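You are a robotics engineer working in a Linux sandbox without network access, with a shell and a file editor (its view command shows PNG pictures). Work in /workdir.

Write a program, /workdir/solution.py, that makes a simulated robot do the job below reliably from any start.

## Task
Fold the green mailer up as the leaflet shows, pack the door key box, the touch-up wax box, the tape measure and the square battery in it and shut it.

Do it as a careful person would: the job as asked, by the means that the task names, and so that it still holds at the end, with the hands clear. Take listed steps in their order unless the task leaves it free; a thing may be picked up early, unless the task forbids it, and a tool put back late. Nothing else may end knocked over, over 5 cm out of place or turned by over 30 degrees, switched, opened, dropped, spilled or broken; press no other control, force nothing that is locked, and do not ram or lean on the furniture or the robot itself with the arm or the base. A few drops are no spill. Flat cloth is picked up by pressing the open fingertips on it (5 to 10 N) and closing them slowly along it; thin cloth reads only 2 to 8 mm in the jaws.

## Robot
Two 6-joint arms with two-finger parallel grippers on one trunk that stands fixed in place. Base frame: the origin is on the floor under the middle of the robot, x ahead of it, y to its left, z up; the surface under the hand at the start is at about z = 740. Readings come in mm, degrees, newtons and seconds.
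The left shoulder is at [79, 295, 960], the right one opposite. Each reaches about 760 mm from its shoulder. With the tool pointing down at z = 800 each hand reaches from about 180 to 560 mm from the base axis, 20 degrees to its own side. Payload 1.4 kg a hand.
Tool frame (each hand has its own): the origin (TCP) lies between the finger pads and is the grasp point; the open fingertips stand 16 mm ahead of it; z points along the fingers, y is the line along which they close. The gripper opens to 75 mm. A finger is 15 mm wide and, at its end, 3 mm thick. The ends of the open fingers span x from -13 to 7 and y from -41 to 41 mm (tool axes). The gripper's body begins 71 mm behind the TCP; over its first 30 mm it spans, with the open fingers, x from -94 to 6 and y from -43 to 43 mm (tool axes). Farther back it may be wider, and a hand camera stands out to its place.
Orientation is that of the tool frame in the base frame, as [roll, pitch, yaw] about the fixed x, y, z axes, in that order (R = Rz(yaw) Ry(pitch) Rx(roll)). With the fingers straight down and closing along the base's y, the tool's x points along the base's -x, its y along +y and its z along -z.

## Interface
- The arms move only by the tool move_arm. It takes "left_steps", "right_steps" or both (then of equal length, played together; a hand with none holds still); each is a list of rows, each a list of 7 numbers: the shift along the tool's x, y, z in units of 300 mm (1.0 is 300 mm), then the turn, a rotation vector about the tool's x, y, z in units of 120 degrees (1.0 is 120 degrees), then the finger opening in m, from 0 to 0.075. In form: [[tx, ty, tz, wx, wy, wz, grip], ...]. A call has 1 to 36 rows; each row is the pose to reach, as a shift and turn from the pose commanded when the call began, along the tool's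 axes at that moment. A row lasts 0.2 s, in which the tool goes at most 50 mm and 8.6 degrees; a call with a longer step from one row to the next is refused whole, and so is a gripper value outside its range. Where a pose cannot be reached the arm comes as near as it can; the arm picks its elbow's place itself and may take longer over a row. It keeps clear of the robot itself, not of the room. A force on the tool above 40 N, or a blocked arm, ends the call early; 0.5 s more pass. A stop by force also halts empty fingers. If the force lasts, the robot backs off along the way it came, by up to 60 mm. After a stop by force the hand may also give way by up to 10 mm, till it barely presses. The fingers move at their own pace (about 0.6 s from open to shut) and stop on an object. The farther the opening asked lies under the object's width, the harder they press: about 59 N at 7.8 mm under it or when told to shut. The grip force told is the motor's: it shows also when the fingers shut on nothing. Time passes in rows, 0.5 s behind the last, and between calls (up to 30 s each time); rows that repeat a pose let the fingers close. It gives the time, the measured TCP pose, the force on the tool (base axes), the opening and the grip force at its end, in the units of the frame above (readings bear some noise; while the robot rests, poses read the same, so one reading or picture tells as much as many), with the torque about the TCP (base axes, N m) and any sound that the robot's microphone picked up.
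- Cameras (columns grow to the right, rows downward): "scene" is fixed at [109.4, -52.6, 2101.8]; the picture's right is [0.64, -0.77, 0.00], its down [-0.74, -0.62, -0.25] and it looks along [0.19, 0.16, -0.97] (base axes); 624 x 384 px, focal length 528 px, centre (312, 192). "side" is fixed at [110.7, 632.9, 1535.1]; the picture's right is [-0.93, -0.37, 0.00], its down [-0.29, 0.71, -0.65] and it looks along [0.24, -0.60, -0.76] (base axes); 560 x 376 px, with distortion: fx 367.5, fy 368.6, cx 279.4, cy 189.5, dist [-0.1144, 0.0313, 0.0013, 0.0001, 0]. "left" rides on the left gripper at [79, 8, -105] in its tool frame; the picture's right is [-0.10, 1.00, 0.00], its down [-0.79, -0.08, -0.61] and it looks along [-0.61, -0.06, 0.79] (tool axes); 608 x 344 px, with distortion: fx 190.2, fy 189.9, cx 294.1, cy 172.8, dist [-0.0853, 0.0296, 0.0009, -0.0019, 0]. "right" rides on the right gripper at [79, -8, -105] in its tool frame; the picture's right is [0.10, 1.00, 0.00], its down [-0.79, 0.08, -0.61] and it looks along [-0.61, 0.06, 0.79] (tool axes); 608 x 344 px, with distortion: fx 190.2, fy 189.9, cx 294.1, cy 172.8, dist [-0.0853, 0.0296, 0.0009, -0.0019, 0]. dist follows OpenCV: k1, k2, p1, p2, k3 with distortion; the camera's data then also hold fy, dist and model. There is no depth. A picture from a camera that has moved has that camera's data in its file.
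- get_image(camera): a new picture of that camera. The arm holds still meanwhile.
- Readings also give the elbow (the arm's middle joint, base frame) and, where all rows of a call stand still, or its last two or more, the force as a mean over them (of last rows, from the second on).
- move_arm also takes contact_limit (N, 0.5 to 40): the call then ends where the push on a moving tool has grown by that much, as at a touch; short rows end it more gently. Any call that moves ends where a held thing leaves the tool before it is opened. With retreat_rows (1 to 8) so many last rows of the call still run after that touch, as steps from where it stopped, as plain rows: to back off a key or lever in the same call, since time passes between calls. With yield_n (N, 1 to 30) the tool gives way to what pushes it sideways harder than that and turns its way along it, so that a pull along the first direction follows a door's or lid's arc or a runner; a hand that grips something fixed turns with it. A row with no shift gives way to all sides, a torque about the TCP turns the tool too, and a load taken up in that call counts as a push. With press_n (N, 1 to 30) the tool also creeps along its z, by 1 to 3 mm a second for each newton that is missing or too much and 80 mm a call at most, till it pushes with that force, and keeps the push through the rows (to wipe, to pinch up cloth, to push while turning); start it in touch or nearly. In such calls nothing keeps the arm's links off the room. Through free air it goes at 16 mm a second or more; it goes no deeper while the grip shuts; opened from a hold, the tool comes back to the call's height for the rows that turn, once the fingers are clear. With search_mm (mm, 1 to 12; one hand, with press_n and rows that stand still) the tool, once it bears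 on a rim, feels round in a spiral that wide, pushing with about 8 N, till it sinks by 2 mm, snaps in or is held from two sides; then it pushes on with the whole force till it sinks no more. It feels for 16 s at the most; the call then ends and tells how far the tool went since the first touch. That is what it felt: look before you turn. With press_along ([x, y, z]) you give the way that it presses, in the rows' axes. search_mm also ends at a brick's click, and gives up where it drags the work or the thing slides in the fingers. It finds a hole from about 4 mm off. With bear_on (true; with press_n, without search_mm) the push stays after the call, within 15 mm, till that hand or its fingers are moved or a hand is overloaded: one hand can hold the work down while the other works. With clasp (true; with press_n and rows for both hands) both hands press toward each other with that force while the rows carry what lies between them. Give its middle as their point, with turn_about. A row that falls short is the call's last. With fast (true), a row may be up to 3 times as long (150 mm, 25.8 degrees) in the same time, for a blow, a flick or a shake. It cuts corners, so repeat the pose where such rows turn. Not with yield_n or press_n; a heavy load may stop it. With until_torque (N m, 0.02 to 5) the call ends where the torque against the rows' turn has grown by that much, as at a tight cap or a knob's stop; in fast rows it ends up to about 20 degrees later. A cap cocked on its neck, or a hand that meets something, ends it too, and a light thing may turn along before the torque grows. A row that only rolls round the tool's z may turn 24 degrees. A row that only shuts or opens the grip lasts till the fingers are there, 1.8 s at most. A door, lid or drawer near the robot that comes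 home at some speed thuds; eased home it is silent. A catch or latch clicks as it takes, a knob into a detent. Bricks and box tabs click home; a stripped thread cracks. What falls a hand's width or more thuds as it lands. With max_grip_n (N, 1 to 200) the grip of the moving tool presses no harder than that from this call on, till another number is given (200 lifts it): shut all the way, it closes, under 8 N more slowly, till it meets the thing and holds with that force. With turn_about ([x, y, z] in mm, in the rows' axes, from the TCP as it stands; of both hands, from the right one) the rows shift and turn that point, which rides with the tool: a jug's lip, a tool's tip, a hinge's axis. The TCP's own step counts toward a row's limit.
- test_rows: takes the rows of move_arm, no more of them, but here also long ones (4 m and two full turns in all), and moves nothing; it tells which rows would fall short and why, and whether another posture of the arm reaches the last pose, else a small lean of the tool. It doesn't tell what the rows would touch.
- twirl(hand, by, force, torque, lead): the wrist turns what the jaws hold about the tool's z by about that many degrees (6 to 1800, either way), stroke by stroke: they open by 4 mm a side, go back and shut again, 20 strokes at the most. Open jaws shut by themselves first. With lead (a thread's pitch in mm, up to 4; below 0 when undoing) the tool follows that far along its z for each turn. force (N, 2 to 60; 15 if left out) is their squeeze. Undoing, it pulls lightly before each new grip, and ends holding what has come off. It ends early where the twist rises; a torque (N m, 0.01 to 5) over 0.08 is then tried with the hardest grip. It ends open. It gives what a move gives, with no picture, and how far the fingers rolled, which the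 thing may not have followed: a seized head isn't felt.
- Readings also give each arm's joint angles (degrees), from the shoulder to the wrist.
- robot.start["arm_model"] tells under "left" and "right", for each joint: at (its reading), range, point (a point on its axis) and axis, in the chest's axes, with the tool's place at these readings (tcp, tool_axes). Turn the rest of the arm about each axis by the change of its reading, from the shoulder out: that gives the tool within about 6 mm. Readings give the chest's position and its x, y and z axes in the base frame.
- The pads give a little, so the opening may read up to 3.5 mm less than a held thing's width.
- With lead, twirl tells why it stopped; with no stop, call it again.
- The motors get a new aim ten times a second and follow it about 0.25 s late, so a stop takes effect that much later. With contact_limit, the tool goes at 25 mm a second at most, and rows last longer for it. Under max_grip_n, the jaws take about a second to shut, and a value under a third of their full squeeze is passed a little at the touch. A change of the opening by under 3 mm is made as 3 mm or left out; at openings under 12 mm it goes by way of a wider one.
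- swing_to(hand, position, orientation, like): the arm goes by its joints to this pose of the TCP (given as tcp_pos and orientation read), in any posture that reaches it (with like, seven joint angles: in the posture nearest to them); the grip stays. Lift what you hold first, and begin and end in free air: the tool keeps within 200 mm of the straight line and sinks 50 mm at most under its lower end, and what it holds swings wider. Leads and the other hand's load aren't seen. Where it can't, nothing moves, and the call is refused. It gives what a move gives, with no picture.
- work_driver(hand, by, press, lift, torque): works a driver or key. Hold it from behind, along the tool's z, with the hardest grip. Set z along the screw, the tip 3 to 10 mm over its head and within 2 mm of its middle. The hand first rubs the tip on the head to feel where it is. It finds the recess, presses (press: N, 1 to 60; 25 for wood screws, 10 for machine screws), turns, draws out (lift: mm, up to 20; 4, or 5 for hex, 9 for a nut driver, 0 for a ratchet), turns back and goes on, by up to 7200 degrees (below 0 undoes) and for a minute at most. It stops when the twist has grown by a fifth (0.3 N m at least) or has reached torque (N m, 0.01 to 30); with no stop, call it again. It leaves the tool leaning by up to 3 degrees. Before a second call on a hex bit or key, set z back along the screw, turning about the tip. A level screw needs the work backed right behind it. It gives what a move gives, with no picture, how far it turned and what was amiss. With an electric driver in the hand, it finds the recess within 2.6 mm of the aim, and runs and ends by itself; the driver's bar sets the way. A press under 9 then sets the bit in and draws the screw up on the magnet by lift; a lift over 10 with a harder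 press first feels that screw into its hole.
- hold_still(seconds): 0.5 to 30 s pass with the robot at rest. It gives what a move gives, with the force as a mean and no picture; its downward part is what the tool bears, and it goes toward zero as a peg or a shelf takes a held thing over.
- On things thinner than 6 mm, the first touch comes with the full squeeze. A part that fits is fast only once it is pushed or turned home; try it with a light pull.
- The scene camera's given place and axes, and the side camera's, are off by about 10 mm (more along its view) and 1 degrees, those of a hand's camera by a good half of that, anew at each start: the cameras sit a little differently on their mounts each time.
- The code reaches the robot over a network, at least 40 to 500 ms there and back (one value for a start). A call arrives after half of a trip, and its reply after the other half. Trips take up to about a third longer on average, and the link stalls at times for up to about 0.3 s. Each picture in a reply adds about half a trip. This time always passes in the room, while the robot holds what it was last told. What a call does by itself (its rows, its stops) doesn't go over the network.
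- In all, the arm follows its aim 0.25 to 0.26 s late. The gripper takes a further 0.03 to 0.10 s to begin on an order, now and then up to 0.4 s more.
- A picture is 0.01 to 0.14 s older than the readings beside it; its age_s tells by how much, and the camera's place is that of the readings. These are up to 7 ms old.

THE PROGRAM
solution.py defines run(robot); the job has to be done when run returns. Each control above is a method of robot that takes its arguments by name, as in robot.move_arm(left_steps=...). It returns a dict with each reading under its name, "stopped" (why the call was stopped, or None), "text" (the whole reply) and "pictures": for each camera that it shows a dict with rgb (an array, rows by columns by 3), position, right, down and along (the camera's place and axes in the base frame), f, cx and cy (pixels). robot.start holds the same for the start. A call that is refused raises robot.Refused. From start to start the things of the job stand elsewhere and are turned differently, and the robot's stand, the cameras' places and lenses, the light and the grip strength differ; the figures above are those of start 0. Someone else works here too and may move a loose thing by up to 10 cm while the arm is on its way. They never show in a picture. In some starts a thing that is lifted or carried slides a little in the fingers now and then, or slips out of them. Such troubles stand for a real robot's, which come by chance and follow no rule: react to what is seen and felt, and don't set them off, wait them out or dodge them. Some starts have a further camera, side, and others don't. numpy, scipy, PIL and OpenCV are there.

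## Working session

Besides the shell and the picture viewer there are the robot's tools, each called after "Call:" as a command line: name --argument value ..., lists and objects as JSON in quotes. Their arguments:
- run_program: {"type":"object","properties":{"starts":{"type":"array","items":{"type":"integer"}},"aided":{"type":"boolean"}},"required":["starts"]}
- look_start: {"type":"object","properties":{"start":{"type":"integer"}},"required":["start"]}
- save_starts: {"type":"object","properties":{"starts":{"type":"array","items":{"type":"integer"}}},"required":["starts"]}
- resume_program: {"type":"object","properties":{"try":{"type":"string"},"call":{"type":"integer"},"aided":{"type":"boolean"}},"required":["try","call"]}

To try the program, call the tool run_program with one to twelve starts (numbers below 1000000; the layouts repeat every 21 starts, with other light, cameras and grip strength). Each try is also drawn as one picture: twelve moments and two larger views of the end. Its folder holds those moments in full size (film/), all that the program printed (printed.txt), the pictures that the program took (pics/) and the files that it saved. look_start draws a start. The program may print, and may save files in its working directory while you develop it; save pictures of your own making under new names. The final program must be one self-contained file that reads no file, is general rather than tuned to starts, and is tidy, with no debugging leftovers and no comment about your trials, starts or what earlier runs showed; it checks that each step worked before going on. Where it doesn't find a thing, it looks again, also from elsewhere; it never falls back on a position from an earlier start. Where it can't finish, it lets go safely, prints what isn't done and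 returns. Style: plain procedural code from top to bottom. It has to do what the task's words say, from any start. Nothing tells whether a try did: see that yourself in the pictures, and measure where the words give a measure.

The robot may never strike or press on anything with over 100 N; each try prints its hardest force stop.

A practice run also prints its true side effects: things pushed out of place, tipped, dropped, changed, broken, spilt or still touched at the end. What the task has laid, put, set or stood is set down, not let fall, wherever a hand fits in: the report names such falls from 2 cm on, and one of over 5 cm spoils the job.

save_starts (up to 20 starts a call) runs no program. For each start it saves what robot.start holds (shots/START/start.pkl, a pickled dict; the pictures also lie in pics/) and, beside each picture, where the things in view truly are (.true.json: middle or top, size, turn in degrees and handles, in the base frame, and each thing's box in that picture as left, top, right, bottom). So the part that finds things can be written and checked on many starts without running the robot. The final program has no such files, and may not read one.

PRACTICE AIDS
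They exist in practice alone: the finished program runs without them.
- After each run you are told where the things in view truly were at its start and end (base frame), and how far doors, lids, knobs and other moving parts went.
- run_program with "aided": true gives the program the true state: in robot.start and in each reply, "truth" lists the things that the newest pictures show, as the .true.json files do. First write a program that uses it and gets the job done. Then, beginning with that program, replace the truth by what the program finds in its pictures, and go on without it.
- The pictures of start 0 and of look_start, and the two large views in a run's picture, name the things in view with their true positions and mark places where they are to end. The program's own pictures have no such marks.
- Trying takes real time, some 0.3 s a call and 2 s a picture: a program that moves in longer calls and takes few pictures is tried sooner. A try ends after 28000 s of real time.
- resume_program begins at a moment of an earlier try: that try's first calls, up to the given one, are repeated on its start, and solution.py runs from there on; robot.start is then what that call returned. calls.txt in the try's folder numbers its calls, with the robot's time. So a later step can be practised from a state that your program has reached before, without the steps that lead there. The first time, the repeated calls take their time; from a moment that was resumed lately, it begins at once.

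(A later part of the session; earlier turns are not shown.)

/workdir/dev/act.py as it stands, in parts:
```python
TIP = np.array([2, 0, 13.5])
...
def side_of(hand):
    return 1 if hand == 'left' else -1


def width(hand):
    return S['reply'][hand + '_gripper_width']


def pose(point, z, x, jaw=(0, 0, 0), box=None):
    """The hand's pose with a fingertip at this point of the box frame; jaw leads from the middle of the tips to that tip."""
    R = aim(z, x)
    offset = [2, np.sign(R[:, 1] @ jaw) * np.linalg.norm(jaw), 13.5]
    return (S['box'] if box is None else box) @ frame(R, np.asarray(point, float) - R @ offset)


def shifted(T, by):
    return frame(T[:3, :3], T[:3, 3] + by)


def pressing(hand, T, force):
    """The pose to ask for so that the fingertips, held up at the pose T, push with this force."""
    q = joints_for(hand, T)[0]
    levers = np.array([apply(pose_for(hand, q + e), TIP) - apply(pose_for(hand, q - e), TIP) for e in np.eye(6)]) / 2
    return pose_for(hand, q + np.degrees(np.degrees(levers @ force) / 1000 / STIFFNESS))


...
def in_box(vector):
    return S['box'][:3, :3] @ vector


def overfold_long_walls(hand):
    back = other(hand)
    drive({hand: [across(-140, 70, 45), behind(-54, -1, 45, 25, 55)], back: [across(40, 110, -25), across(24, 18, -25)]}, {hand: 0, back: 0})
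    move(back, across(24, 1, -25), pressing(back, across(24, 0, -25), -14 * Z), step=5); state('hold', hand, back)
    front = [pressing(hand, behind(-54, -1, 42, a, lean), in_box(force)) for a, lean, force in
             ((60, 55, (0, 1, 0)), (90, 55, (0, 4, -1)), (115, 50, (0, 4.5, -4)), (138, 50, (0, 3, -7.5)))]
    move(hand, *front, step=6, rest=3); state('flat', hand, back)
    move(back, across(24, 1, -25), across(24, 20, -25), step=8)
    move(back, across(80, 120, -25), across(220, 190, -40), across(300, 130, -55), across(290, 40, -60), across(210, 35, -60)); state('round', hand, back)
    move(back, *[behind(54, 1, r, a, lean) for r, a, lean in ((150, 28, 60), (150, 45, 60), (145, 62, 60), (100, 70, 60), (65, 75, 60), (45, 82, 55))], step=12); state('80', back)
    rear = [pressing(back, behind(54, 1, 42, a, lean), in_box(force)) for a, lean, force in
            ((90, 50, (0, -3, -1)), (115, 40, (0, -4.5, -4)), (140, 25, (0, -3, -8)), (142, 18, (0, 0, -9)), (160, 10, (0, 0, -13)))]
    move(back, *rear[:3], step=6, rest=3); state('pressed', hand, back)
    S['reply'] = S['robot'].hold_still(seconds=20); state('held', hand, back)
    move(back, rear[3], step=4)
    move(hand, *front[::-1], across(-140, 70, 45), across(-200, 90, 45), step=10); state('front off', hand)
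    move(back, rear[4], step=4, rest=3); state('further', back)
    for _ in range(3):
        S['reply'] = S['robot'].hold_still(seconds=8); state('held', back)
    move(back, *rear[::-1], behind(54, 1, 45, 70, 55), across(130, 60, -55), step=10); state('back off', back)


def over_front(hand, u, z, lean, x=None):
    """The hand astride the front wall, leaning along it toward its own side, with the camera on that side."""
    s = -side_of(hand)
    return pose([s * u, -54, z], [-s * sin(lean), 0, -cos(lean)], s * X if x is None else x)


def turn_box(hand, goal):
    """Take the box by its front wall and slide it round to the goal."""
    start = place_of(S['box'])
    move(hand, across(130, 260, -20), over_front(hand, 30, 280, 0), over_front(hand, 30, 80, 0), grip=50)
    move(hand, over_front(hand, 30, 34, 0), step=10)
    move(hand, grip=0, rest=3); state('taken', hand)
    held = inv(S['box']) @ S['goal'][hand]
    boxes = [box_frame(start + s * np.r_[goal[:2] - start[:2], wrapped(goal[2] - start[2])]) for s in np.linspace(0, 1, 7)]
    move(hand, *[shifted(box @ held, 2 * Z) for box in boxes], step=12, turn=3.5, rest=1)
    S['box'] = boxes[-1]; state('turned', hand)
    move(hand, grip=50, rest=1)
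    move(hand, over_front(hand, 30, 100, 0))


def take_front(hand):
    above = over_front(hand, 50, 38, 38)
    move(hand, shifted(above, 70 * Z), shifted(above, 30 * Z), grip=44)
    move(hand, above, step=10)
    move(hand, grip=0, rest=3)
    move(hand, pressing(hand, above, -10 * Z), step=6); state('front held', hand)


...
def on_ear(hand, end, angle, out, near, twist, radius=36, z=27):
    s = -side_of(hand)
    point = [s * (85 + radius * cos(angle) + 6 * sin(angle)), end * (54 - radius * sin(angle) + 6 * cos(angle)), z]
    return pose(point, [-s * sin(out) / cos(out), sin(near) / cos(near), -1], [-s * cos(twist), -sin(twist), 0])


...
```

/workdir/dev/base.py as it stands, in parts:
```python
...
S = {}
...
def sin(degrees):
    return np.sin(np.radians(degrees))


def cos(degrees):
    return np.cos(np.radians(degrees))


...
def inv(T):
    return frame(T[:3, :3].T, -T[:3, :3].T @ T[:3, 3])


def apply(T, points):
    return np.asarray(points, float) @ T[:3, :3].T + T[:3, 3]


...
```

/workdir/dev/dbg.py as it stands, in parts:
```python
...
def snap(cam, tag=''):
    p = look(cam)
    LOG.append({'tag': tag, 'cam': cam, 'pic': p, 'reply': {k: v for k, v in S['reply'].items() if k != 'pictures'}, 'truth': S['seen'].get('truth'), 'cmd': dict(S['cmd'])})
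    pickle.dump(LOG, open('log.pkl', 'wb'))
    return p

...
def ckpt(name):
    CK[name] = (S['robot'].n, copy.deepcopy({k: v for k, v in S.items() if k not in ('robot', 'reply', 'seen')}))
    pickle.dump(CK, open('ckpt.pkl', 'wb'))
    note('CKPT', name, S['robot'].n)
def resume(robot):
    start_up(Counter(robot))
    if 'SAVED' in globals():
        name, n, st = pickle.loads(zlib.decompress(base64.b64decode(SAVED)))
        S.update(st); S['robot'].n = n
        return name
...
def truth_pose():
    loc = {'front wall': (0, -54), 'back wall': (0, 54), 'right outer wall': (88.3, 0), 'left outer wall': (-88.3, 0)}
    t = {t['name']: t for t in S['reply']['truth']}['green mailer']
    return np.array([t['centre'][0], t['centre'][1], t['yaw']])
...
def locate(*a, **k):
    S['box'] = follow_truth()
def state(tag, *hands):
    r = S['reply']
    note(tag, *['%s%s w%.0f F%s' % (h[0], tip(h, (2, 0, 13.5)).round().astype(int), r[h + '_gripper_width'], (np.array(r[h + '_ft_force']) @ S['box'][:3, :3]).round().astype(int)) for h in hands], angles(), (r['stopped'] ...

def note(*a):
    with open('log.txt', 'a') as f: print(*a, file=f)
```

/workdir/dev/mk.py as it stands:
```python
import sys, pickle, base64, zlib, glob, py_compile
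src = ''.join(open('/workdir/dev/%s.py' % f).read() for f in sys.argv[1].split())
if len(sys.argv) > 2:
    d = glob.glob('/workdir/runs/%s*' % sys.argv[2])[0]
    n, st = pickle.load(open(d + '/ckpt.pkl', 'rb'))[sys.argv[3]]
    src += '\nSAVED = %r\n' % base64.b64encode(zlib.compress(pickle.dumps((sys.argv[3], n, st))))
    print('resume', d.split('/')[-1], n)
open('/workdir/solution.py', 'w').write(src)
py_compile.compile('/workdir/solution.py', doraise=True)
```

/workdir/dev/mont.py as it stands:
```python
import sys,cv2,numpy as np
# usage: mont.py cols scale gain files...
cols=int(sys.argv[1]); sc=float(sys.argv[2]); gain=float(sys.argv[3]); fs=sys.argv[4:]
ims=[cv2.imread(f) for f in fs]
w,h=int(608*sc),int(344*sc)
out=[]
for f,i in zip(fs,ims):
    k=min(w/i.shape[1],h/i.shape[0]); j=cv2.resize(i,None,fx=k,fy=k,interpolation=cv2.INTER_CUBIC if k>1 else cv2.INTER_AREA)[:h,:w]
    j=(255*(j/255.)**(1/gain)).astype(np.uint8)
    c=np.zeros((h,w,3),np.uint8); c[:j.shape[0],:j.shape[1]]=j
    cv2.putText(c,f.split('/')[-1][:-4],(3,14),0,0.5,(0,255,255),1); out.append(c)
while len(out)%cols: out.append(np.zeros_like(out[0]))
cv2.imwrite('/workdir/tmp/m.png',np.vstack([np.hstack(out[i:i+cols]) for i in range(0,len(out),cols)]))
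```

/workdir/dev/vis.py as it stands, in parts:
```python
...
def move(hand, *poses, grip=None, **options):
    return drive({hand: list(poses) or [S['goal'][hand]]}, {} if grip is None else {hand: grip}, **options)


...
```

```bash
cd /workdir; cat runs/033*/log.txt | cut -c1-200 | head -52
```

```text
hold l[-18 -98  15] w0 F[ 1 -1  2] r[-18  27  -1] w0 F[-1  0 17] box(375,72,0;176,0) BW=29 FW=53 
flat l[-15 -35  24] w0 F[ 0 -6  8] r[-18  27  -1] w0 F[ 1  1 17] box(375,72,0;176,0) BW=29 FW=136 LFE=-3 RFE=-3 
round l[-15 -26  23] w0 F[ 0 -2  7] r[-14 211  31] w0 F[-4  2 -5] box(374,62,0;174,0) BW=29 FW=136 LFE=-2 RFE=-2 
80 r[-18  65  56] w0 F[5 5 6] box(373,62,0;174,0) BW=93 FW=137 LFE=-3 RFE=-3 
pressed l[-15 -26  23] w0 F[ 1 -2  8] r[-20  23  36] w0 F[5 8 9] box(373,62,0;174,0) BW=140 FW=137 LBE=-8 LFE=-3 RFE=-3 lid=-2 
held l[-15 -26  22] w0 F[ 1 -2  7] r[-20  21  34] w0 F[4 6 9] box(373,62,0;174,0) BW=143 FW=137 LBE=-14 LFE=-3 RFE=-3 lid=-6 
front off l[ -20 -199   90] w0 F[7 3 2] box(373,62,0;174,0) BW=143 FW=81 LBE=-14 LFE=-1 RBE=-14 
further r[-19  31  22] w0 F[ 4  7 17] box(373,62,0;174,0) BW=146 FW=81 LBE=-21 LFE=-1 RBE=-21 
held r[-19  30  20] w0 F[ 3  6 15] box(373,62,0;174,0) BW=150 FW=81 LBE=-34 LFE=-1 RBE=-34 
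held r[-20  28  17] w0 F[ 1  3 15] box(373,62,0;174,0) BW=156 FW=75 LBE=-56 LFE=-1 RBE=-56 lid=-2 
held r[-19  27  15] w0 F[ 0  2 13] box(373,62,0;174,0) BW=158 FW=70 LBE=-65 LFE=-1 RBE=-65 lid=-4 
back off r[-19 131  56] w0 F[-5 -1 -4] box(371,65,0;174,0) BW=96 FW=68 LBE=-36 LFE=-1 RBE=-36 
CKPT walls 62
taken r[ 31 -51  31] w0 F[-1  0 -1] box(371,68,0;173,0) BW=92 FW=65 LFE=-1 RBE=-36 RFE=-1 
turned r[ 30 -56  32] w0 F[-6  5 -2] box(402,25,1;-155,0) BW=79 FW=65 LBE=-36 RBE=-34 RFE=-1 
CKPT turned 69
front held r[ 87 -38   7] w0 F[1 1 5] box(402,25,0;-156,0) BW=80 FW=65 LFE=-1 RBE=-34 RFE=-1 
at ear l[-76   5   6] w0 F[-2 -7  7] box(401,23,0;-157,0) FW=65 LBE=-36 LFE=-1 RBE=-34 RFE=-1 
ear 1 l[-52  46  43] w0 F[ 6 -5  1] r[ 88 -35   7] w0 F[0 0 8] box(400,22,0;-157,0) BW=80 FW=65 LBE=-36 RBE=-34 RFE=-1 
let go l[-108  -23   31] w0 F[1 0 2] box(400,22,0;-157,0) FW=65 LBE=-35 LFE=-1 RBE=-34 RFE=-1 
at ear l[-140  -73    7] w0 F[ 0 -5  2] box(400,23,0;-156,0) BW=81 FW=65 RBE=-34 RFE=-1 
ear -1 l[-79 -15   4] w0 F[ 1 -3  6] r[ 88 -35   7] w0 F[0 0 7] box(397,-4,0;-173,0) BW=83 FW=91 LFE=1 RBE=-34 RFE=-1 
let go l[-133  -46   31] w0 F[ 2 -1  3] box(397,-4,0;-174,0) BW=83 FW=81 LFE=1 RBE=-34 RFE=-1 
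CKPT ears1 85
front held l[-144  -32   10] w0 F[ 3 -2 10] box(401,-113,78;-159,85) BW=81 FW=75 RBE=-25 RFE=-1 
at ear r[106  52  28] w0 F[ 3  0 -6] box(401,-113,78;-159,85) BW=81 RBE=-25 RFE=-1 
ear 1 r[111  37   6] w0 F[ 1  2 11] l[-174 -117    2] w0 F[ 1 -2  9] box(400,-112,68;-159,86) BW=81 RBE=3 RFE=-1 RLW=4 lid=5 
let go r[111  37   6] w0 F[ 0  2 11] box(400,-112,68;-159,86) BW=81 RBE=3 RFE=-1 RLW=4 lid=5  SHORT the arm would meet the robot's body; short by 16.0 mm and 3.0 degrees
at ear r[111  37   6] w0 F[ 1  3 10] box(400,-112,68;-159,86) BW=81 RBE=3 RFE=-1 RLW=4 lid=5  SHORT the arm would meet the robot's body; short by 16.0 mm and 6.0 degrees
ear -1 r[105  29   7] w0 F[5 4 2] l[-174 -117    2] w0 F[ 1  0 10] box(402,-101,68;-158,86) BW=81 RBE=3 RFE=-1 RLW=4 ROW=2 lid=5 
let go r[105  31   6] w0 F[ 0  0 11] box(402,-101,68;-158,86) BW=81 RBE=3 RFE=-1 RLW=4 ROW=2 lid=5  SHORT the arm would meet the robot's body; short by 14.0 mm and 2.0 degrees
CKPT ears2 104
righted r[111  39   6] w0 F[ 0 -1  8] box(402,-101,68;-158,86) BW=81 RBE=3 RFE=-1 RLW=4 ROW=2 lid=5  SHORT the arm would meet the robot's body; short by 24.0 mm and 5.0 degrees
CKPT pushed 108
lifted r[111  41   6] w0 F[-1  0 10] l[-167 -103    1] w0 F[ 0 -4  9] box(402,-101,68;-158,86) BW=81 RBE=3 RFE=-1 RLW=4 ROW=2 lid=5  SHORT the arm would meet the robot's body; short by 6.0 mm and 2.0 
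under r[111  41   5] w0 F[ 1 -2  4] box(402,-101,68;-158,86) BW=81 RBE=3 RFE=-1 RLW=4 ROW=2 lid=5  SHORT the arm would meet the robot's body; short by 4.0 mm and 5.0 degrees
down r[111  41   5] w0 F[ 3 -3  4] l[-162 -109  -10] w0 F[ 0 -3 12] box(402,-101,68;-158,86) BW=81 RBE=3 RFE=-1 RLW=4 ROW=2 lid=5  SHORT the arm would meet the robot's body; short by 4.0 mm and 1.0 de
roll 15 r[111  41   5] w0 F[2 0 4] box(402,-101,68;-158,86) BW=81 RBE=3 RFE=-1 RLW=4 ROW=2 lid=5 
roll 30 r[110  46   4] w0 F[ 1  2 13] box(402,-101,68;-158,87) BW=82 RBE=3 RFE=-1 RLW=4 ROW=2 lid=5  SHORT the arm would meet the robot's body; short by 39.0 mm and 6.0 degrees
roll 45 r[95 68 23] w40 F[0 2 0] box(402,-99,67;-158,84) BW=82 RFE=-1 RLW=2 
roll 60 r[94 70 25] w65 F[ 3 -1 16] box(402,-99,67;-158,84) BW=82 RFE=-1 RLW=2 
roll 80 r[86 71 32] w72 F[ 1 -1  5] box(402,-99,67;-158,84) BW=82 RFE=-1 RLW=2 stopped in row 5 (right hand): the force on the tool passed 
roll 100 r[ 65 -15  33] w64 F[1 4 1] box(407,-58,64;-171,79) BW=79 RBE=-2 RFE=-1 RLW=1 
roll 120 r[ 68 -14  27] w54 F[3 2 1] box(408,-55,65;-172,79) BW=79 RBE=-4 RFE=-1 RLW=1 
roll 140 r[ 76 -12  21] w42 F[5 2 2] box(412,-50,65;-174,79) BW=79 RBE=-4 RFE=-1 RLW=1 
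roll 160 r[ 80 -13  18] w28 F[5 1 1] box(413,-46,64;-176,79) BW=79 RBE=-2 RFE=-1 RLW=1 
roll 170 r[ 85 -13  17] w19 F[5 1 1] box(413,-45,63;-176,79) BW=79 RBE=-1 RFE=-1 RLW=1 
CKPT rolled 121
raised r[106  -4  48] w19 F[4 5 1] box(425,3,70;160,82) BW=79 LBE=-25 RBE=-8 RFE=-1 RLW=1 
pinched r[103  -3  49] w0 F[ 1  1 -2] box(426,3,70;159,82) BW=79 LBE=-25 RBE=-8 RFE=-1 RLW=1 
lean -10 r[97 -7 30] w0 F[5 5 1] box(432,5,65;154,81) BW=79 FW=70 LBE=-24 RFE=-1 RLW=1 
lean -18 r[ 88 -13  29] w0 F[7 5 2] box(438,2,58;148,75) BW=79 FW=72 RFE=-1 RLW=1 ROW=2 
```

```bash
cd /workdir; python3 - <<'EOF'
s=open('dev/act.py').read()
s=s.replace("""    for _ in range(3):
        S['reply'] = S['robot'].hold_still(seconds=8); state('held', back)
""","""    S['reply'] = S['robot'].hold_still(seconds=11); state('held', back)
""")
s=s.replace("def over_front(hand, u, z, lean, x=None):","def over_front(hand, u, z, lean, v=-54):").replace("pose([s * u, -54, z], [-s * sin(lean), 0, -cos(lean)], s * X if x is None else x)","pose([s * u, v, z], [-s * sin(lean), 0, -cos(lean)], s * X)")
s=s.replace("""over_front(hand, 30, 280, 0), over_front(hand, 30, 80, 0), grip=50)
    move(hand, over_front(hand, 30, 34, 0), step=10)
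    move(hand, grip=0, rest=3); state('taken', hand)
""","""over_front(hand, 30, 280, 0), over_front(hand, 30, 80, 0, -66), grip=60)
    move(hand, over_front(hand, 30, 34, 0, -66), step=10)
    move(hand, over_front(hand, 30, 34, 0, -58), over_front(hand, 30, 34, 0), grip=[30, 0], step=3, rest=3); state('taken', hand)
    assert width(hand) > 1.2
""")
s=s.replace("""    move(hand, shifted(above, 70 * Z), shifted(above, 30 * Z), grip=44)
    move(hand, above, step=10)
    move(hand, grip=0, rest=3)
""","""    wide = over_front(hand, 50, 38, 38, -64)
    move(hand, shifted(wide, 70 * Z), shifted(wide, 30 * Z), grip=54)
    move(hand, wide, step=10)
    move(hand, above, grip=0, step=3, rest=3)
    assert width(hand) > 1.2
""")
open('dev/act.py','w').write(s)
EOF
python3 dev/mk.py "base cam model vis dbg act e7" 023 creased
```

```text
resume 023_start11 47
```

Call:
resume_program --try "023_start11" --call 47 --aided true

```text
start 11: the program ran to its end; ended at 421 s after 91 calls; force stops 0; side effects: welcome box front is still touched; picture: runs/034_start11/film.png
truly, at the start (base frame, mm): green mailer middle [469.0, 137.0, 741.0], turned 179.0 degrees; door key box middle [395.0, 387.0, 748.0], turned 0.0 degrees; green mailer inside top [469.0, 133.0, 743.0], turned 179.0 degrees; touch-up wax box middle [521.0, 399.0, 748.0], turned 165.0 degrees; tape measure middle [532.0, -152.0, 748.0], turned 99.0 degrees; square battery middle [340.0, -327.0, 748.0], turned -6.0 degrees; green mailer right front ear middle [362.0, 221.0, 741.0], turned to -0.0 degrees (shut 90.0, open 0.0); green mailer right inner wall middle [287.0, 140.0, 741.0], turned to 0.0 degrees (shut 90.0, open 0.0); green mailer right wall top middle [319.0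, 140.0, 741.0], turned to 0.0 degrees (shut 90.0, open 0.0); green mailer right outer wall middle [351.0, 139.0, 741.0], turned to 0.0 degrees (shut 90.0, open 0.0); green mailer front wall middle [471.0, 219.0, 741.0], turned to -0.0 degrees (shut 90.0, open 0.0); green mailer right back ear middle [358.0, 57.0, 741.0], turned to 0.0 degrees (shut 90.0, open 0.0); green mailer back wall middle [467.0, 53.0, 741.0], turned to 0.0 degrees (shut 90.0, open 0.0); green mailer left front ear middle [579.0, 216.0, 741.0], turned to -0.0 degrees (shut 90.0, open 0.0); green mailer right lid wing middle [367.0, -26.0, 742.0], turned to -0.0 degrees (shut 90.0, open 0.0); green mailer left outer wall middle [586.0, 134.0, 741.0], turned to -0.0 degrees (shut 90.0, open 0.0)
truly, at the end (base frame, mm): green mailer middle [411.0, 12.0, 742.0], turned -93.0 degrees; door key box middle [395.0, 387.0, 748.0], turned 0.0 degrees; green mailer inside top [415.0, 12.0, 743.0], turned -93.0 degrees; touch-up wax box middle [521.0, 399.0, 748.0], turned 165.0 degrees; tape measure middle [533.0, -154.0, 748.0], turned 103.0 degrees; square battery middle [340.0, -327.0, 748.0], turned -6.0 degrees; green mailer left front ear middle [370.0, 121.0, 769.0], turned to 22.8 degrees (shut 90.0, open 0.0); green mailer front wall middle [356.0, 14.0, 770.0], turned to 89.0 degrees (shut 90.0, open 0.0); green mailer left outer wall middle [416.0, 129.0, 742.0], turned to 0.9 degrees (shut 90.0, open 0.0); green mailer left wall top middle [417.0, 161.0, 743.0], turned to 0.9 degrees (shut 90.0, open 0.0); green mailer left back ear middle [473.0, 118.0, 769.0], turned to 1.5 degrees (shut 90.0, open 0.0); green mailer right inner wall middle [402.0, -166.0, 757.0], turned to -0.5 degrees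 (shut 90.0, open 0.0); green mailer back wall middle [469.0, 9.0, 770.0], turned to 80.4 degrees (shut 90.0, open 0.0); green mailer right lid wing middle [479.0, -90.0, 851.0], turned to -0.8 degrees (shut 90.0, open 0.0); green mailer left inner wall middle [419.0, 193.0, 744.0], turned to 0.6 degrees (shut 90.0, open 0.0); green mailer left lid wing middle [487.0, 107.0, 851.0], turned to 1.1 degrees (shut 90.0, open 0.0)
truly, parts that move: green mailer right front ear turns from 90 (shut) to 0 (open) degrees: -0 at the start, -4.5 to 142 on the way, 63.9 at the end; green mailer right inner wall turns from 90 (shut) to 0 (open) degrees: 0 at the start, -0.5 to 11.8 on the way, -0.5 at the end; green mailer right wall top turns from 90 (shut) to 0 (open) degrees: 0 at the start, 0 to 48.5 on the way, 26.5 at the end; green mailer right outer wall turns from 90 (shut) to 0 (open) degrees: 0 at the start, 0 to 3 on the way, 0.2 at the end; green mailer front wall turns from 90 (shut) to 0 (open) degrees: -0 at the start, -0 to 138 on the way, 89 at the end; green mailer right back ear turns from 90 (shut) to 0 (open) degrees: 0 at the start, -23.6 to 17.8 on the way, 3.6 at the end; green mailer back wall turns from 90 (shut) to 0 (open) degrees: 0 at the start, 0 to 146.4 on the way, 80.4 at the end; green mailer left front ear turns from 90 (shut) to 0 (open) degrees: -0 at the start, -4.5 to 44 on the way, 22.8 at the end
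```

```bash
cd /workdir; cat runs/034*/log.txt | cut -c1-200 | tail -n +7 | head -52
```

```text
front off l[ -20 -199   91] w0 F[7 3 1] box(374,64,0;175,0) BW=140 FW=82 LBE=-9 LFE=-1 RBE=-9 
further r[-19  37  19] w0 F[ 4  7 16] box(374,64,0;175,0) BW=143 FW=82 LBE=-14 LFE=-1 RBE=-14 
held r[-19  36  17] w0 F[ 2  6 17] box(374,64,0;175,0) BW=146 FW=82 LBE=-24 LFE=-1 RBE=-24 
back off r[-21 131  56] w0 F[-5 -2 -4] box(371,84,0;176,0) BW=87 FW=82 LBE=-10 LFE=-1 RBE=-10 
CKPT walls 60
taken r[ 39 -38  29] w2 F[ 2  0 -3] box(371,65,5;175,4) BW=82 FW=85 LFE=-1 RBE=-10 RFE=-1 
turned r[ 31 -54  32] w2 F[-7  5 -3] box(415,10,6;-90,6) BW=80 FW=84 LFE=-1 LOW=1 RBE=-10 RFE=-1 
CKPT turned 67
front held r[ 51 -57  37] w3 F[ 0  0 12] box(413,11,1;-90,0) BW=80 FW=92 LFE=-1 RBE=-10 RFE=-1 
at ear l[-96  88  33] w0 F[ 0  6 -2] box(414,11,1;-90,0) BW=80 FW=92 LBE=-10 RBE=-10 RFE=-1 
ear 1 l[-87  67  36] w0 F[-12  -3   4] r[ 61 -57  37] w3 F[ 4  0 14] box(416,-4,1;-95,0) FW=94 LBE=8 LFE=-1 LLW=5 LOW=-1 LWT=1 RFE=-1 ROW=1 
let go l[-172   25   48] w0 F[ 2 -4  3] box(409,1,1;-90,0) FW=94 LBE=2 LFE=-1 LLW=1 LWT=1 RBE=-10 RFE=-1 
at ear l[-116  -78   27] w0 F[0 1 4] box(409,1,1;-91,0) BW=86 FW=94 LFE=-1 LWT=1 RBE=-10 RFE=-1 
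ear -1 l[-75 -61  21] w0 F[-8 -6  4] r[ 61 -59  37] w3 F[ 3  0 15] box(412,-2,0;-93,0) BW=86 FW=94 LBE=2 LFE=44 LWT=1 RBE=-10 RFE=-1 
let go l[-168  -21   44] w0 F[ 1  0 -4] box(415,-3,1;-94,0) BW=85 FW=94 LBE=2 LFE=23 LWT=1 RBE=-10 RFE=-1 
CKPT ears1 83
front held l[-52 -56  38] w3 F[ 2  0 12] box(411,3,1;-93,0) BW=81 FW=90 LBE=2 LFE=23 LLW=1 LWT=1 
at ear r[96 86 27] w0 F[0 0 3] box(411,3,1;-93,0) BW=81 FW=90 LBE=2 LFE=23 LWT=1 RBE=-10 
ear 1 r[81 68 37] w0 F[11 -3  3] l[-65 -54  38] w3 F[-3  0 15] box(416,20,1;-88,0) BW=97 FW=92 LBE=2 LFE=23 RBE=18 RFE=-1 RLW=-1 RWT=1 
let go r[172  23  44] w0 F[-1 -1 -3] box(409,15,1;-92,0) BW=87 FW=92 LBE=2 LFE=23 LOW=1 LWT=1 RBE=3 RFE=-1 RWT=1 
at ear r[114 -80  26] w0 F[ 1 -3  3] box(409,15,1;-92,0) BW=87 FW=92 LBE=2 LFE=23 LLW=1 LOW=1 LWT=1 RBE=3 RFE=-1 RWT=1 
ear -1 r[ 56 -41  27] w0 F[ 3 -4  2] l[-63 -56  38] w3 F[-2 -1 15] box(409,15,1;-92,0) BW=86 FW=91 LBE=2 LFE=23 LOW=1 LWT=1 RBE=3 RFE=142 RWT=1 
let go r[167 -21  43] w0 F[-1  6 -2] box(409,15,1;-92,0) BW=86 FW=91 LBE=2 LFE=23 LOW=1 LWT=1 RBE=3 RFE=80 RWT=1 
CKPT ears2 97
righted r[197  -2  52] w0 F[ 2  5 -2] box(409,14,1;-92,0) BW=86 FW=91 LBE=2 LFE=23 LOW=1 LWT=1 RBE=3 RFE=80 RWT=1 
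CKPT pushed 100
lifted r[241 -29  24] w0 F[-2 -4  2] l[-52 -55  67] w3 F[ 0 -1 -3] box(406,15,15;-92,15) BW=82 FW=76 LBE=2 LFE=23 LLW=1 LWT=1 RFE=80 RWT=1 
under r[197 -32   3] w0 F[ 2  4 -3] box(405,16,14;-92,14) BW=82 FW=76 LBE=2 LFE=23 LWT=1 RBE=3 RFE=80 RWT=1 
down r[178 -13  53] w0 F[ 2 -2 -6] l[-53 -53  38] w3 F[-1  0 16] box(411,13,2;-92,1) BW=80 FW=89 LBE=2 LFE=23 LOW=1 LWT=1 RBE=3 RFE=80 RIW=12 ROW=3 RWT=47 
roll 15 r[178 -12  55] w0 F[ 2 -1 -4] box(411,13,2;-92,1) BW=80 FW=89 LBE=2 LFE=23 LOW=1 LWT=1 RBE=4 RFE=80 RIW=12 ROW=3 RWT=48 
roll 30 r[138 -12  88] w0 F[ 2  4 -4] box(411,12,1;-92,0) BW=80 FW=89 LBE=2 LFE=23 LOW=1 LWT=1 RBE=4 RFE=80 RWT=26 
roll 45 r[113 -14  80] w40 F[ 1  5 -2] box(411,12,1;-92,0) BW=80 FW=89 LBE=2 LFE=23 LOW=1 LWT=1 RBE=4 RFE=80 RWT=26 
roll 60 r[ 85 -11  67] w66 F[2 1 4] box(411,12,1;-92,0) BW=80 FW=89 LBE=2 LFE=23 LOW=1 LWT=1 RBE=4 RFE=80 RWT=26 
roll 80 r[ 68 -11  47] w72 F[2 2 3] box(411,12,1;-92,0) BW=80 FW=89 LFE=23 LOW=1 LWT=1 RBE=4 RFE=91 RWT=26 
roll 100 r[ 65 -12  35] w64 F[-1  4 -4] box(411,12,1;-92,0) BW=80 FW=89 LBE=2 LFE=23 LOW=1 LWT=1 RBE=4 RFE=92 RWT=26 
roll 120 r[ 70 -11  27] w54 F[ 0  0 -4] box(411,12,1;-92,0) BW=80 FW=89 LBE=2 LFE=23 LOW=1 LWT=1 RBE=4 RFE=85 RWT=26 
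roll 140 r[72 -9 25] w42 F[ 3 -4  1] box(411,12,1;-92,0) BW=80 FW=89 LBE=2 LFE=23 LOW=1 LWT=1 RBE=4 RFE=86 RWT=26 
roll 160 r[78 -9 22] w28 F[ 4 -5  1] box(411,12,1;-93,0) BW=80 FW=89 LBE=2 LFE=23 LOW=1 LWT=1 RBE=4 RFE=85 RWT=26 
roll 170 r[ 83 -10  21] w19 F[ 6 -4  2] box(411,12,1;-93,0) BW=80 FW=89 LBE=2 LFE=23 LOW=1 LWT=1 RBE=4 RFE=84 RWT=26 
CKPT rolled 113
raised r[86 -8 48] w19 F[ 0  0 -4] box(411,12,1;-93,0) BW=80 FW=89 LBE=2 LFE=23 LOW=1 LWT=1 RBE=4 RFE=80 RWT=26 
pinched r[86 -6 50] w0 F[ 0 -1 -3] box(411,12,1;-93,0) BW=80 FW=89 LBE=2 LFE=23 LOW=1 LWT=1 RBE=4 RFE=80 RWT=26 
lean -10 r[ 93 -23  33] w0 F[ 6 -3  1] box(411,12,1;-93,0) BW=80 FW=89 LBE=2 LFE=23 LOW=1 LWT=1 RBE=4 RFE=63 RWT=26 
lean -18 r[ 88 -21  31] w0 F[ 5 -4  1] box(411,12,1;-93,0) BW=80 FW=89 LBE=2 LFE=23 LOW=1 LWT=1 RBE=4 RFE=64 RWT=26 
lean -25 r[ 85 -19  30] w0 F[ 7 -3  2] box(411,12,1;-93,0) BW=80 FW=89 LBE=2 LFE=23 LOW=1 LWT=1 RBE=4 RFE=64 RWT=26 
open r[90 -7 49] w20 F[-5  4 -2] box(411,12,1;-93,0) BW=80 FW=89 LBE=2 LFE=23 LOW=1 LWT=1 RBE=4 RFE=64 RWT=26 
raised r[90 -9 44] w17 F[-5  4 -2] box(411,12,1;-93,0) BW=80 FW=89 LBE=2 LFE=23 LOW=1 LWT=1 RBE=4 RFE=64 RWT=26 
pinched r[88 -9 44] w0 F[ 2 -2  0] box(411,12,1;-93,0) BW=80 FW=89 LBE=2 LFE=23 LOW=1 LWT=1 RBE=4 RFE=64 RWT=26 
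lean -10 r[ 93 -23  29] w0 F[ 5 -3  1] box(411,12,1;-93,0) BW=80 FW=89 LBE=2 LFE=23 LOW=1 LWT=1 RBE=4 RFE=58 RWT=26 
lean -18 r[ 90 -21  27] w0 F[ 6 -4  1] box(411,12,1;-93,0) BW=80 FW=89 LBE=2 LFE=23 LOW=1 LWT=1 RBE=4 RFE=64 RWT=26 
lean -25 r[ 84 -20  27] w0 F[ 7 -4  2] box(411,12,1;-93,0) BW=80 FW=89 LBE=2 LFE=23 LWT=1 RBE=4 RFE=64 RWT=26 
open r[90 -7 47] w20 F[-5  4 -3] box(411,12,1;-93,0) BW=80 FW=89 LBE=2 LFE=23 LWT=1 RBE=4 RFE=64 RWT=26 
```

```bash
cd /workdir; cat > dev/e11.py <<'EOF'


def run(robot):
    at = resume(robot)
    locate(); take_front('right'); locate(); ckpt('held')
    hand = 'left'
    s = -side_of(hand)
    note(S['box'][:3, 3], truth_pose())
    for end, course in ((1, ((-60, 45, -15, 0), (0, 42, -5, 0), (45, 42, 5, 0), (90, 38, 20, 10), (125, 32, 28, 10), (155, 28, 32, 10))),):
        angles = np.arange(course[0][0], 156, 15)
        path = [on_ear(hand, end, a, *[np.interp(a, np.array(course)[:, 0], column) for column in np.array(course).T[1:]]) for a in np.r_[angles, 155]]
        push = [in_box([-s * sin(a), -end * cos(a), 0]) * max(a, 0) / 60 for a in np.r_[angles, 155]]
        move(hand, shifted(path[0], in_box([s * 70, -end * 0, 50])), shifted(path[0], in_box([s * 40, 0, 10])), path[0], grip=0); state('at ear', hand)
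        for a, T, F in zip(angles, path, push):
            move(hand, pressing(hand, T, F), step=8); state('%d %s' % (a, apply(inv(S['box']) @ T, TIP).round()), hand)
            if a in (0, 45, 90): snap('right'); snap('left')
EOF
python3 dev/mk.py "base cam model vis dbg act e11" 034 turned
```

```text
resume 034_start11 67
```

Call:
resume_program --try "034_start11" --call 67 --aided true

```text
start 11: the program ran to its end; ended at 266 s after 26 calls; force stops 0; side effects: welcome box front is still touched; welcome box left dust is still touched; welcome box left back ear is still touched; picture: runs/035_start11/film.png
truly, at the start (base frame, mm): green mailer middle [469.0, 137.0, 741.0], turned 179.0 degrees; door key box middle [395.0, 387.0, 748.0], turned 0.0 degrees; green mailer inside top [469.0, 133.0, 743.0], turned 179.0 degrees; touch-up wax box middle [521.0, 399.0, 748.0], turned 165.0 degrees; tape measure middle [532.0, -152.0, 748.0], turned 99.0 degrees; square battery middle [340.0, -327.0, 748.0], turned -6.0 degrees; green mailer right front ear middle [362.0, 221.0, 741.0], turned to -0.0 degrees (shut 90.0, open 0.0); green mailer right inner wall middle [287.0, 140.0, 741.0], turned to 0.0 degrees (shut 90.0, open 0.0); green mailer right wall top middle [319.0, 140.0, 741.0], turned to 0.0 degrees (shut 90.0, open 0.0); green mailer right outer wall middle [351.0, 139.0, 741.0], turned to 0.0 degrees (shut 90.0, open 0.0); green mailer front wall middle [471.0, 219.0, 741.0], turned to -0.0 degrees (shut 90.0, open 0.0); green mailer right back ear middle [358.0, 57.0, 741.0], turned to 0.0 degrees (shut 90.0, open 0.0); green mailer back wall middle [467.0, 53.0, 741.0], turned to 0.0 degrees (shut 90.0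, open 0.0); green mailer left front ear middle [579.0, 216.0, 741.0], turned to -0.0 degrees (shut 90.0, open 0.0); green mailer right lid wing middle [367.0, -26.0, 742.0], turned to -0.0 degrees (shut 90.0, open 0.0); green mailer left outer wall middle [586.0, 134.0, 741.0], turned to -0.0 degrees (shut 90.0, open 0.0)
truly, at the end (base frame, mm): green mailer middle [415.0, -4.0, 742.0], turned -95.0 degrees; door key box middle [395.0, 387.0, 748.0], turned 0.0 degrees; green mailer inside top [419.0, -5.0, 744.0], turned -95.0 degrees; touch-up wax box middle [521.0, 399.0, 748.0], turned 165.0 degrees; tape measure middle [533.0, -154.0, 748.0], turned 103.0 degrees; square battery middle [340.0, -327.0, 748.0], turned -6.0 degrees; green mailer left back ear middle [467.0, 99.0, 769.0], turned to 17.3 degrees (shut 90.0, open 0.0); green mailer right front ear middle [353.0, -108.0, 769.0], turned to -1.1 degrees (shut 90.0, open 0.0); green mailer front wall middle [363.0, 0.0, 770.0], turned to 95.0 degrees (shut 90.0, open 0.0); green mailer left lid wing middle [460.0, 90.0, 852.0], turned to 0.6 degrees (shut 90.0, open 0.0); green mailer left outer wall middle [425.0, 113.0, 742.0], turned to -0.2 degrees (shut 90.0, open 0.0); green mailer left wall top middle [427.0, 145.0, 742.0], turned to 1.3 degrees (shut 90.0, open 0.0); green mailer right outer wall middle [405.0, -122.0, 742.0], turned to 0.9 degrees (shut 90.0, open 0.0); green mailer left inner wall middle [430.0, 177.0, 743.0], turned to 0.4 degrees (shut 90.0, open 0.0); green mailer left front ear middle [372.0, 108.0, 769.0], turned to -1.0 degrees (shut 90.0, open 0.0); green mailer right lid wing middle [443.0, -106.0, 852.0], turned to 0.2 degrees (shut 90.0, open 0.0)
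truly, parts that move: green mailer right front ear turns from 90 (shut) to 0 (open) degrees: -0 at the start, -4.5 to 0.1 on the way, -1.1 at the end; green mailer right inner wall turns from 90 (shut) to 0 (open) degrees: 0 at the start, 0 to 0 on the way, 0 at the end; green mailer right wall top turns from 90 (shut) to 0 (open) degrees: 0 at the start, 0 to 0 on the way, 0 at the end; green mailer right outer wall turns from 90 (shut) to 0 (open) degrees: 0 at the start, 0 to 1.1 on the way, 0.9 at the end; green mailer front wall turns from 90 (shut) to 0 (open) degrees: -0 at the start, -0 to 138 on the way, 95 at the end; green mailer right back ear turns from 90 (shut) to 0 (open) degrees: 0 at the start, -23.6 to 0.1 on the way, -10.2 at the end; green mailer back wall turns from 90 (shut) to 0 (open) degrees: 0 at the start, 0 to 146.4 on the way, 98.1 at the end; green mailer left front ear turns from 90 (shut) to 0 (open) degrees: -0 at the start, -4.5 to -0 on the way, -1 at the end
```

```bash
cd /workdir; cat runs/035*/log.txt | cut -c1-200 | head -52; python3 dev/mont.py 3 0.75 0.6 runs/035*/pics/*_right.png runs/035*/pics/*_left.png; ls runs/035*/pics
```

```text
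front held r[ 52 -56  37] w3 F[-2  0 13] box(414,10,0;-90,0) BW=80 FW=91 LFE=-1 RBE=-10 RFE=-1 
CKPT held 71
[421.    7.8 740. ] [414.  10. -90.]
at ear l[-96  88  32] w0 F[-1  7 -1] box(415,10,1;-90,0) BW=80 FW=91 LBE=-10 RFE=-1 
-60 [-98.  88.  27.] l[-97  89  27] w0 F[  1 -10   3] box(415,10,1;-90,0) BW=80 FW=91 LBE=-10 RBE=-10 RFE=-1 
-45 [-106.   84.   27.] l[-105   81   23] w0 F[ 0 10 -3] box(415,10,1;-90,0) BW=80 FW=91 LBE=-10 RBE=-10 RFE=-1 
-30 [-113.   77.   27.] l[-113   76   25] w0 F[ 0  8 -3] box(415,10,1;-90,0) BW=80 FW=91 LBE=-6 RBE=-10 RFE=-1 
-15 [-118.   69.   27.] l[-117   69   25] w0 F[ 0  7 -4] box(415,10,1;-90,0) BW=81 FW=91 LFE=-1 RFE=-1 
0 [-121.   60.   27.] l[-119   59   26] w0 F[ 0  8 -2] box(415,10,1;-90,0) FW=91 LBE=7 LFE=-1 RBE=-10 RFE=-1 
15 [-121.   50.   27.] l[-121   51   26] w0 F[ 0  7 -3] box(414,10,1;-90,0) BW=94 FW=91 LBE=13 LFE=-1 RBE=-10 RFE=-1 
30 [-119.   41.   27.] l[-120   45   26] w0 F[-2  8 -2] box(414,10,1;-90,0) FW=92 LBE=18 LFE=-1 RBE=-10 RFE=-1 
45 [-115.   33.   27.] l[-119   43   29] w0 F[-3  7 -3] box(414,10,2;-90,2) FW=94 LBE=18 LFE=-1 RBE=-10 RFE=-1 
60 [-108.   26.   27.] l[-118   42   30] w0 F[-6  8 -3] box(414,10,2;-90,2) FW=94 LBE=18 LFE=-1 RBE=-10 RFE=-1 
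75 [-100.   21.   27.] l[-117   42   30] w0 F[-7  7 -3] box(413,10,2;-90,1) FW=93 LBE=18 LFE=-1 LOW=-2 LWT=1 RFE=-1 
90 [-91.  18.  27.] l[-113   44   30] w0 F[-9  6 -1] box(412,7,1;-90,1) FW=93 LBE=18 LFE=-1 LOW=-3 LWT=2 RFE=-1 
105 [-81.  18.  27.] l[-102   46   34] w0 F[-8  6 -1] box(412,6,2;-91,1) FW=93 LBE=17 LFE=-1 LOW=-4 LWT=3 RBE=-10 RFE=-1 ROW=1 
120 [-72.  20.  27.] l[-98  52  35] w0 F[-11   6  -2] box(412,2,2;-92,1) FW=94 LBE=16 LFE=-1 LOW=-3 LWT=3 RBE=-10 RFE=-1 ROW=1 
135 [-64.  24.  27.] l[-94  61  36] w0 F[-10   7  -3] box(413,-1,1;-93,0) FW=94 LBE=16 LFE=-1 LOW=-1 LWT=2 RBE=-10 RFE=-1 ROW=1 
150 [-57.  31.  27.] l[-90  68  37] w0 F[-7 -1  2] box(414,-3,0;-94,0) BW=98 FW=94 LBE=17 LFE=-1 LWT=1 RFE=-1 
111_right.json
111_right.png
113_left.json
113_left.png
117_right.json
117_right.png
118_left.json
118_left.png
122_right.json
122_right.png
123_left.json
123_left.png
```

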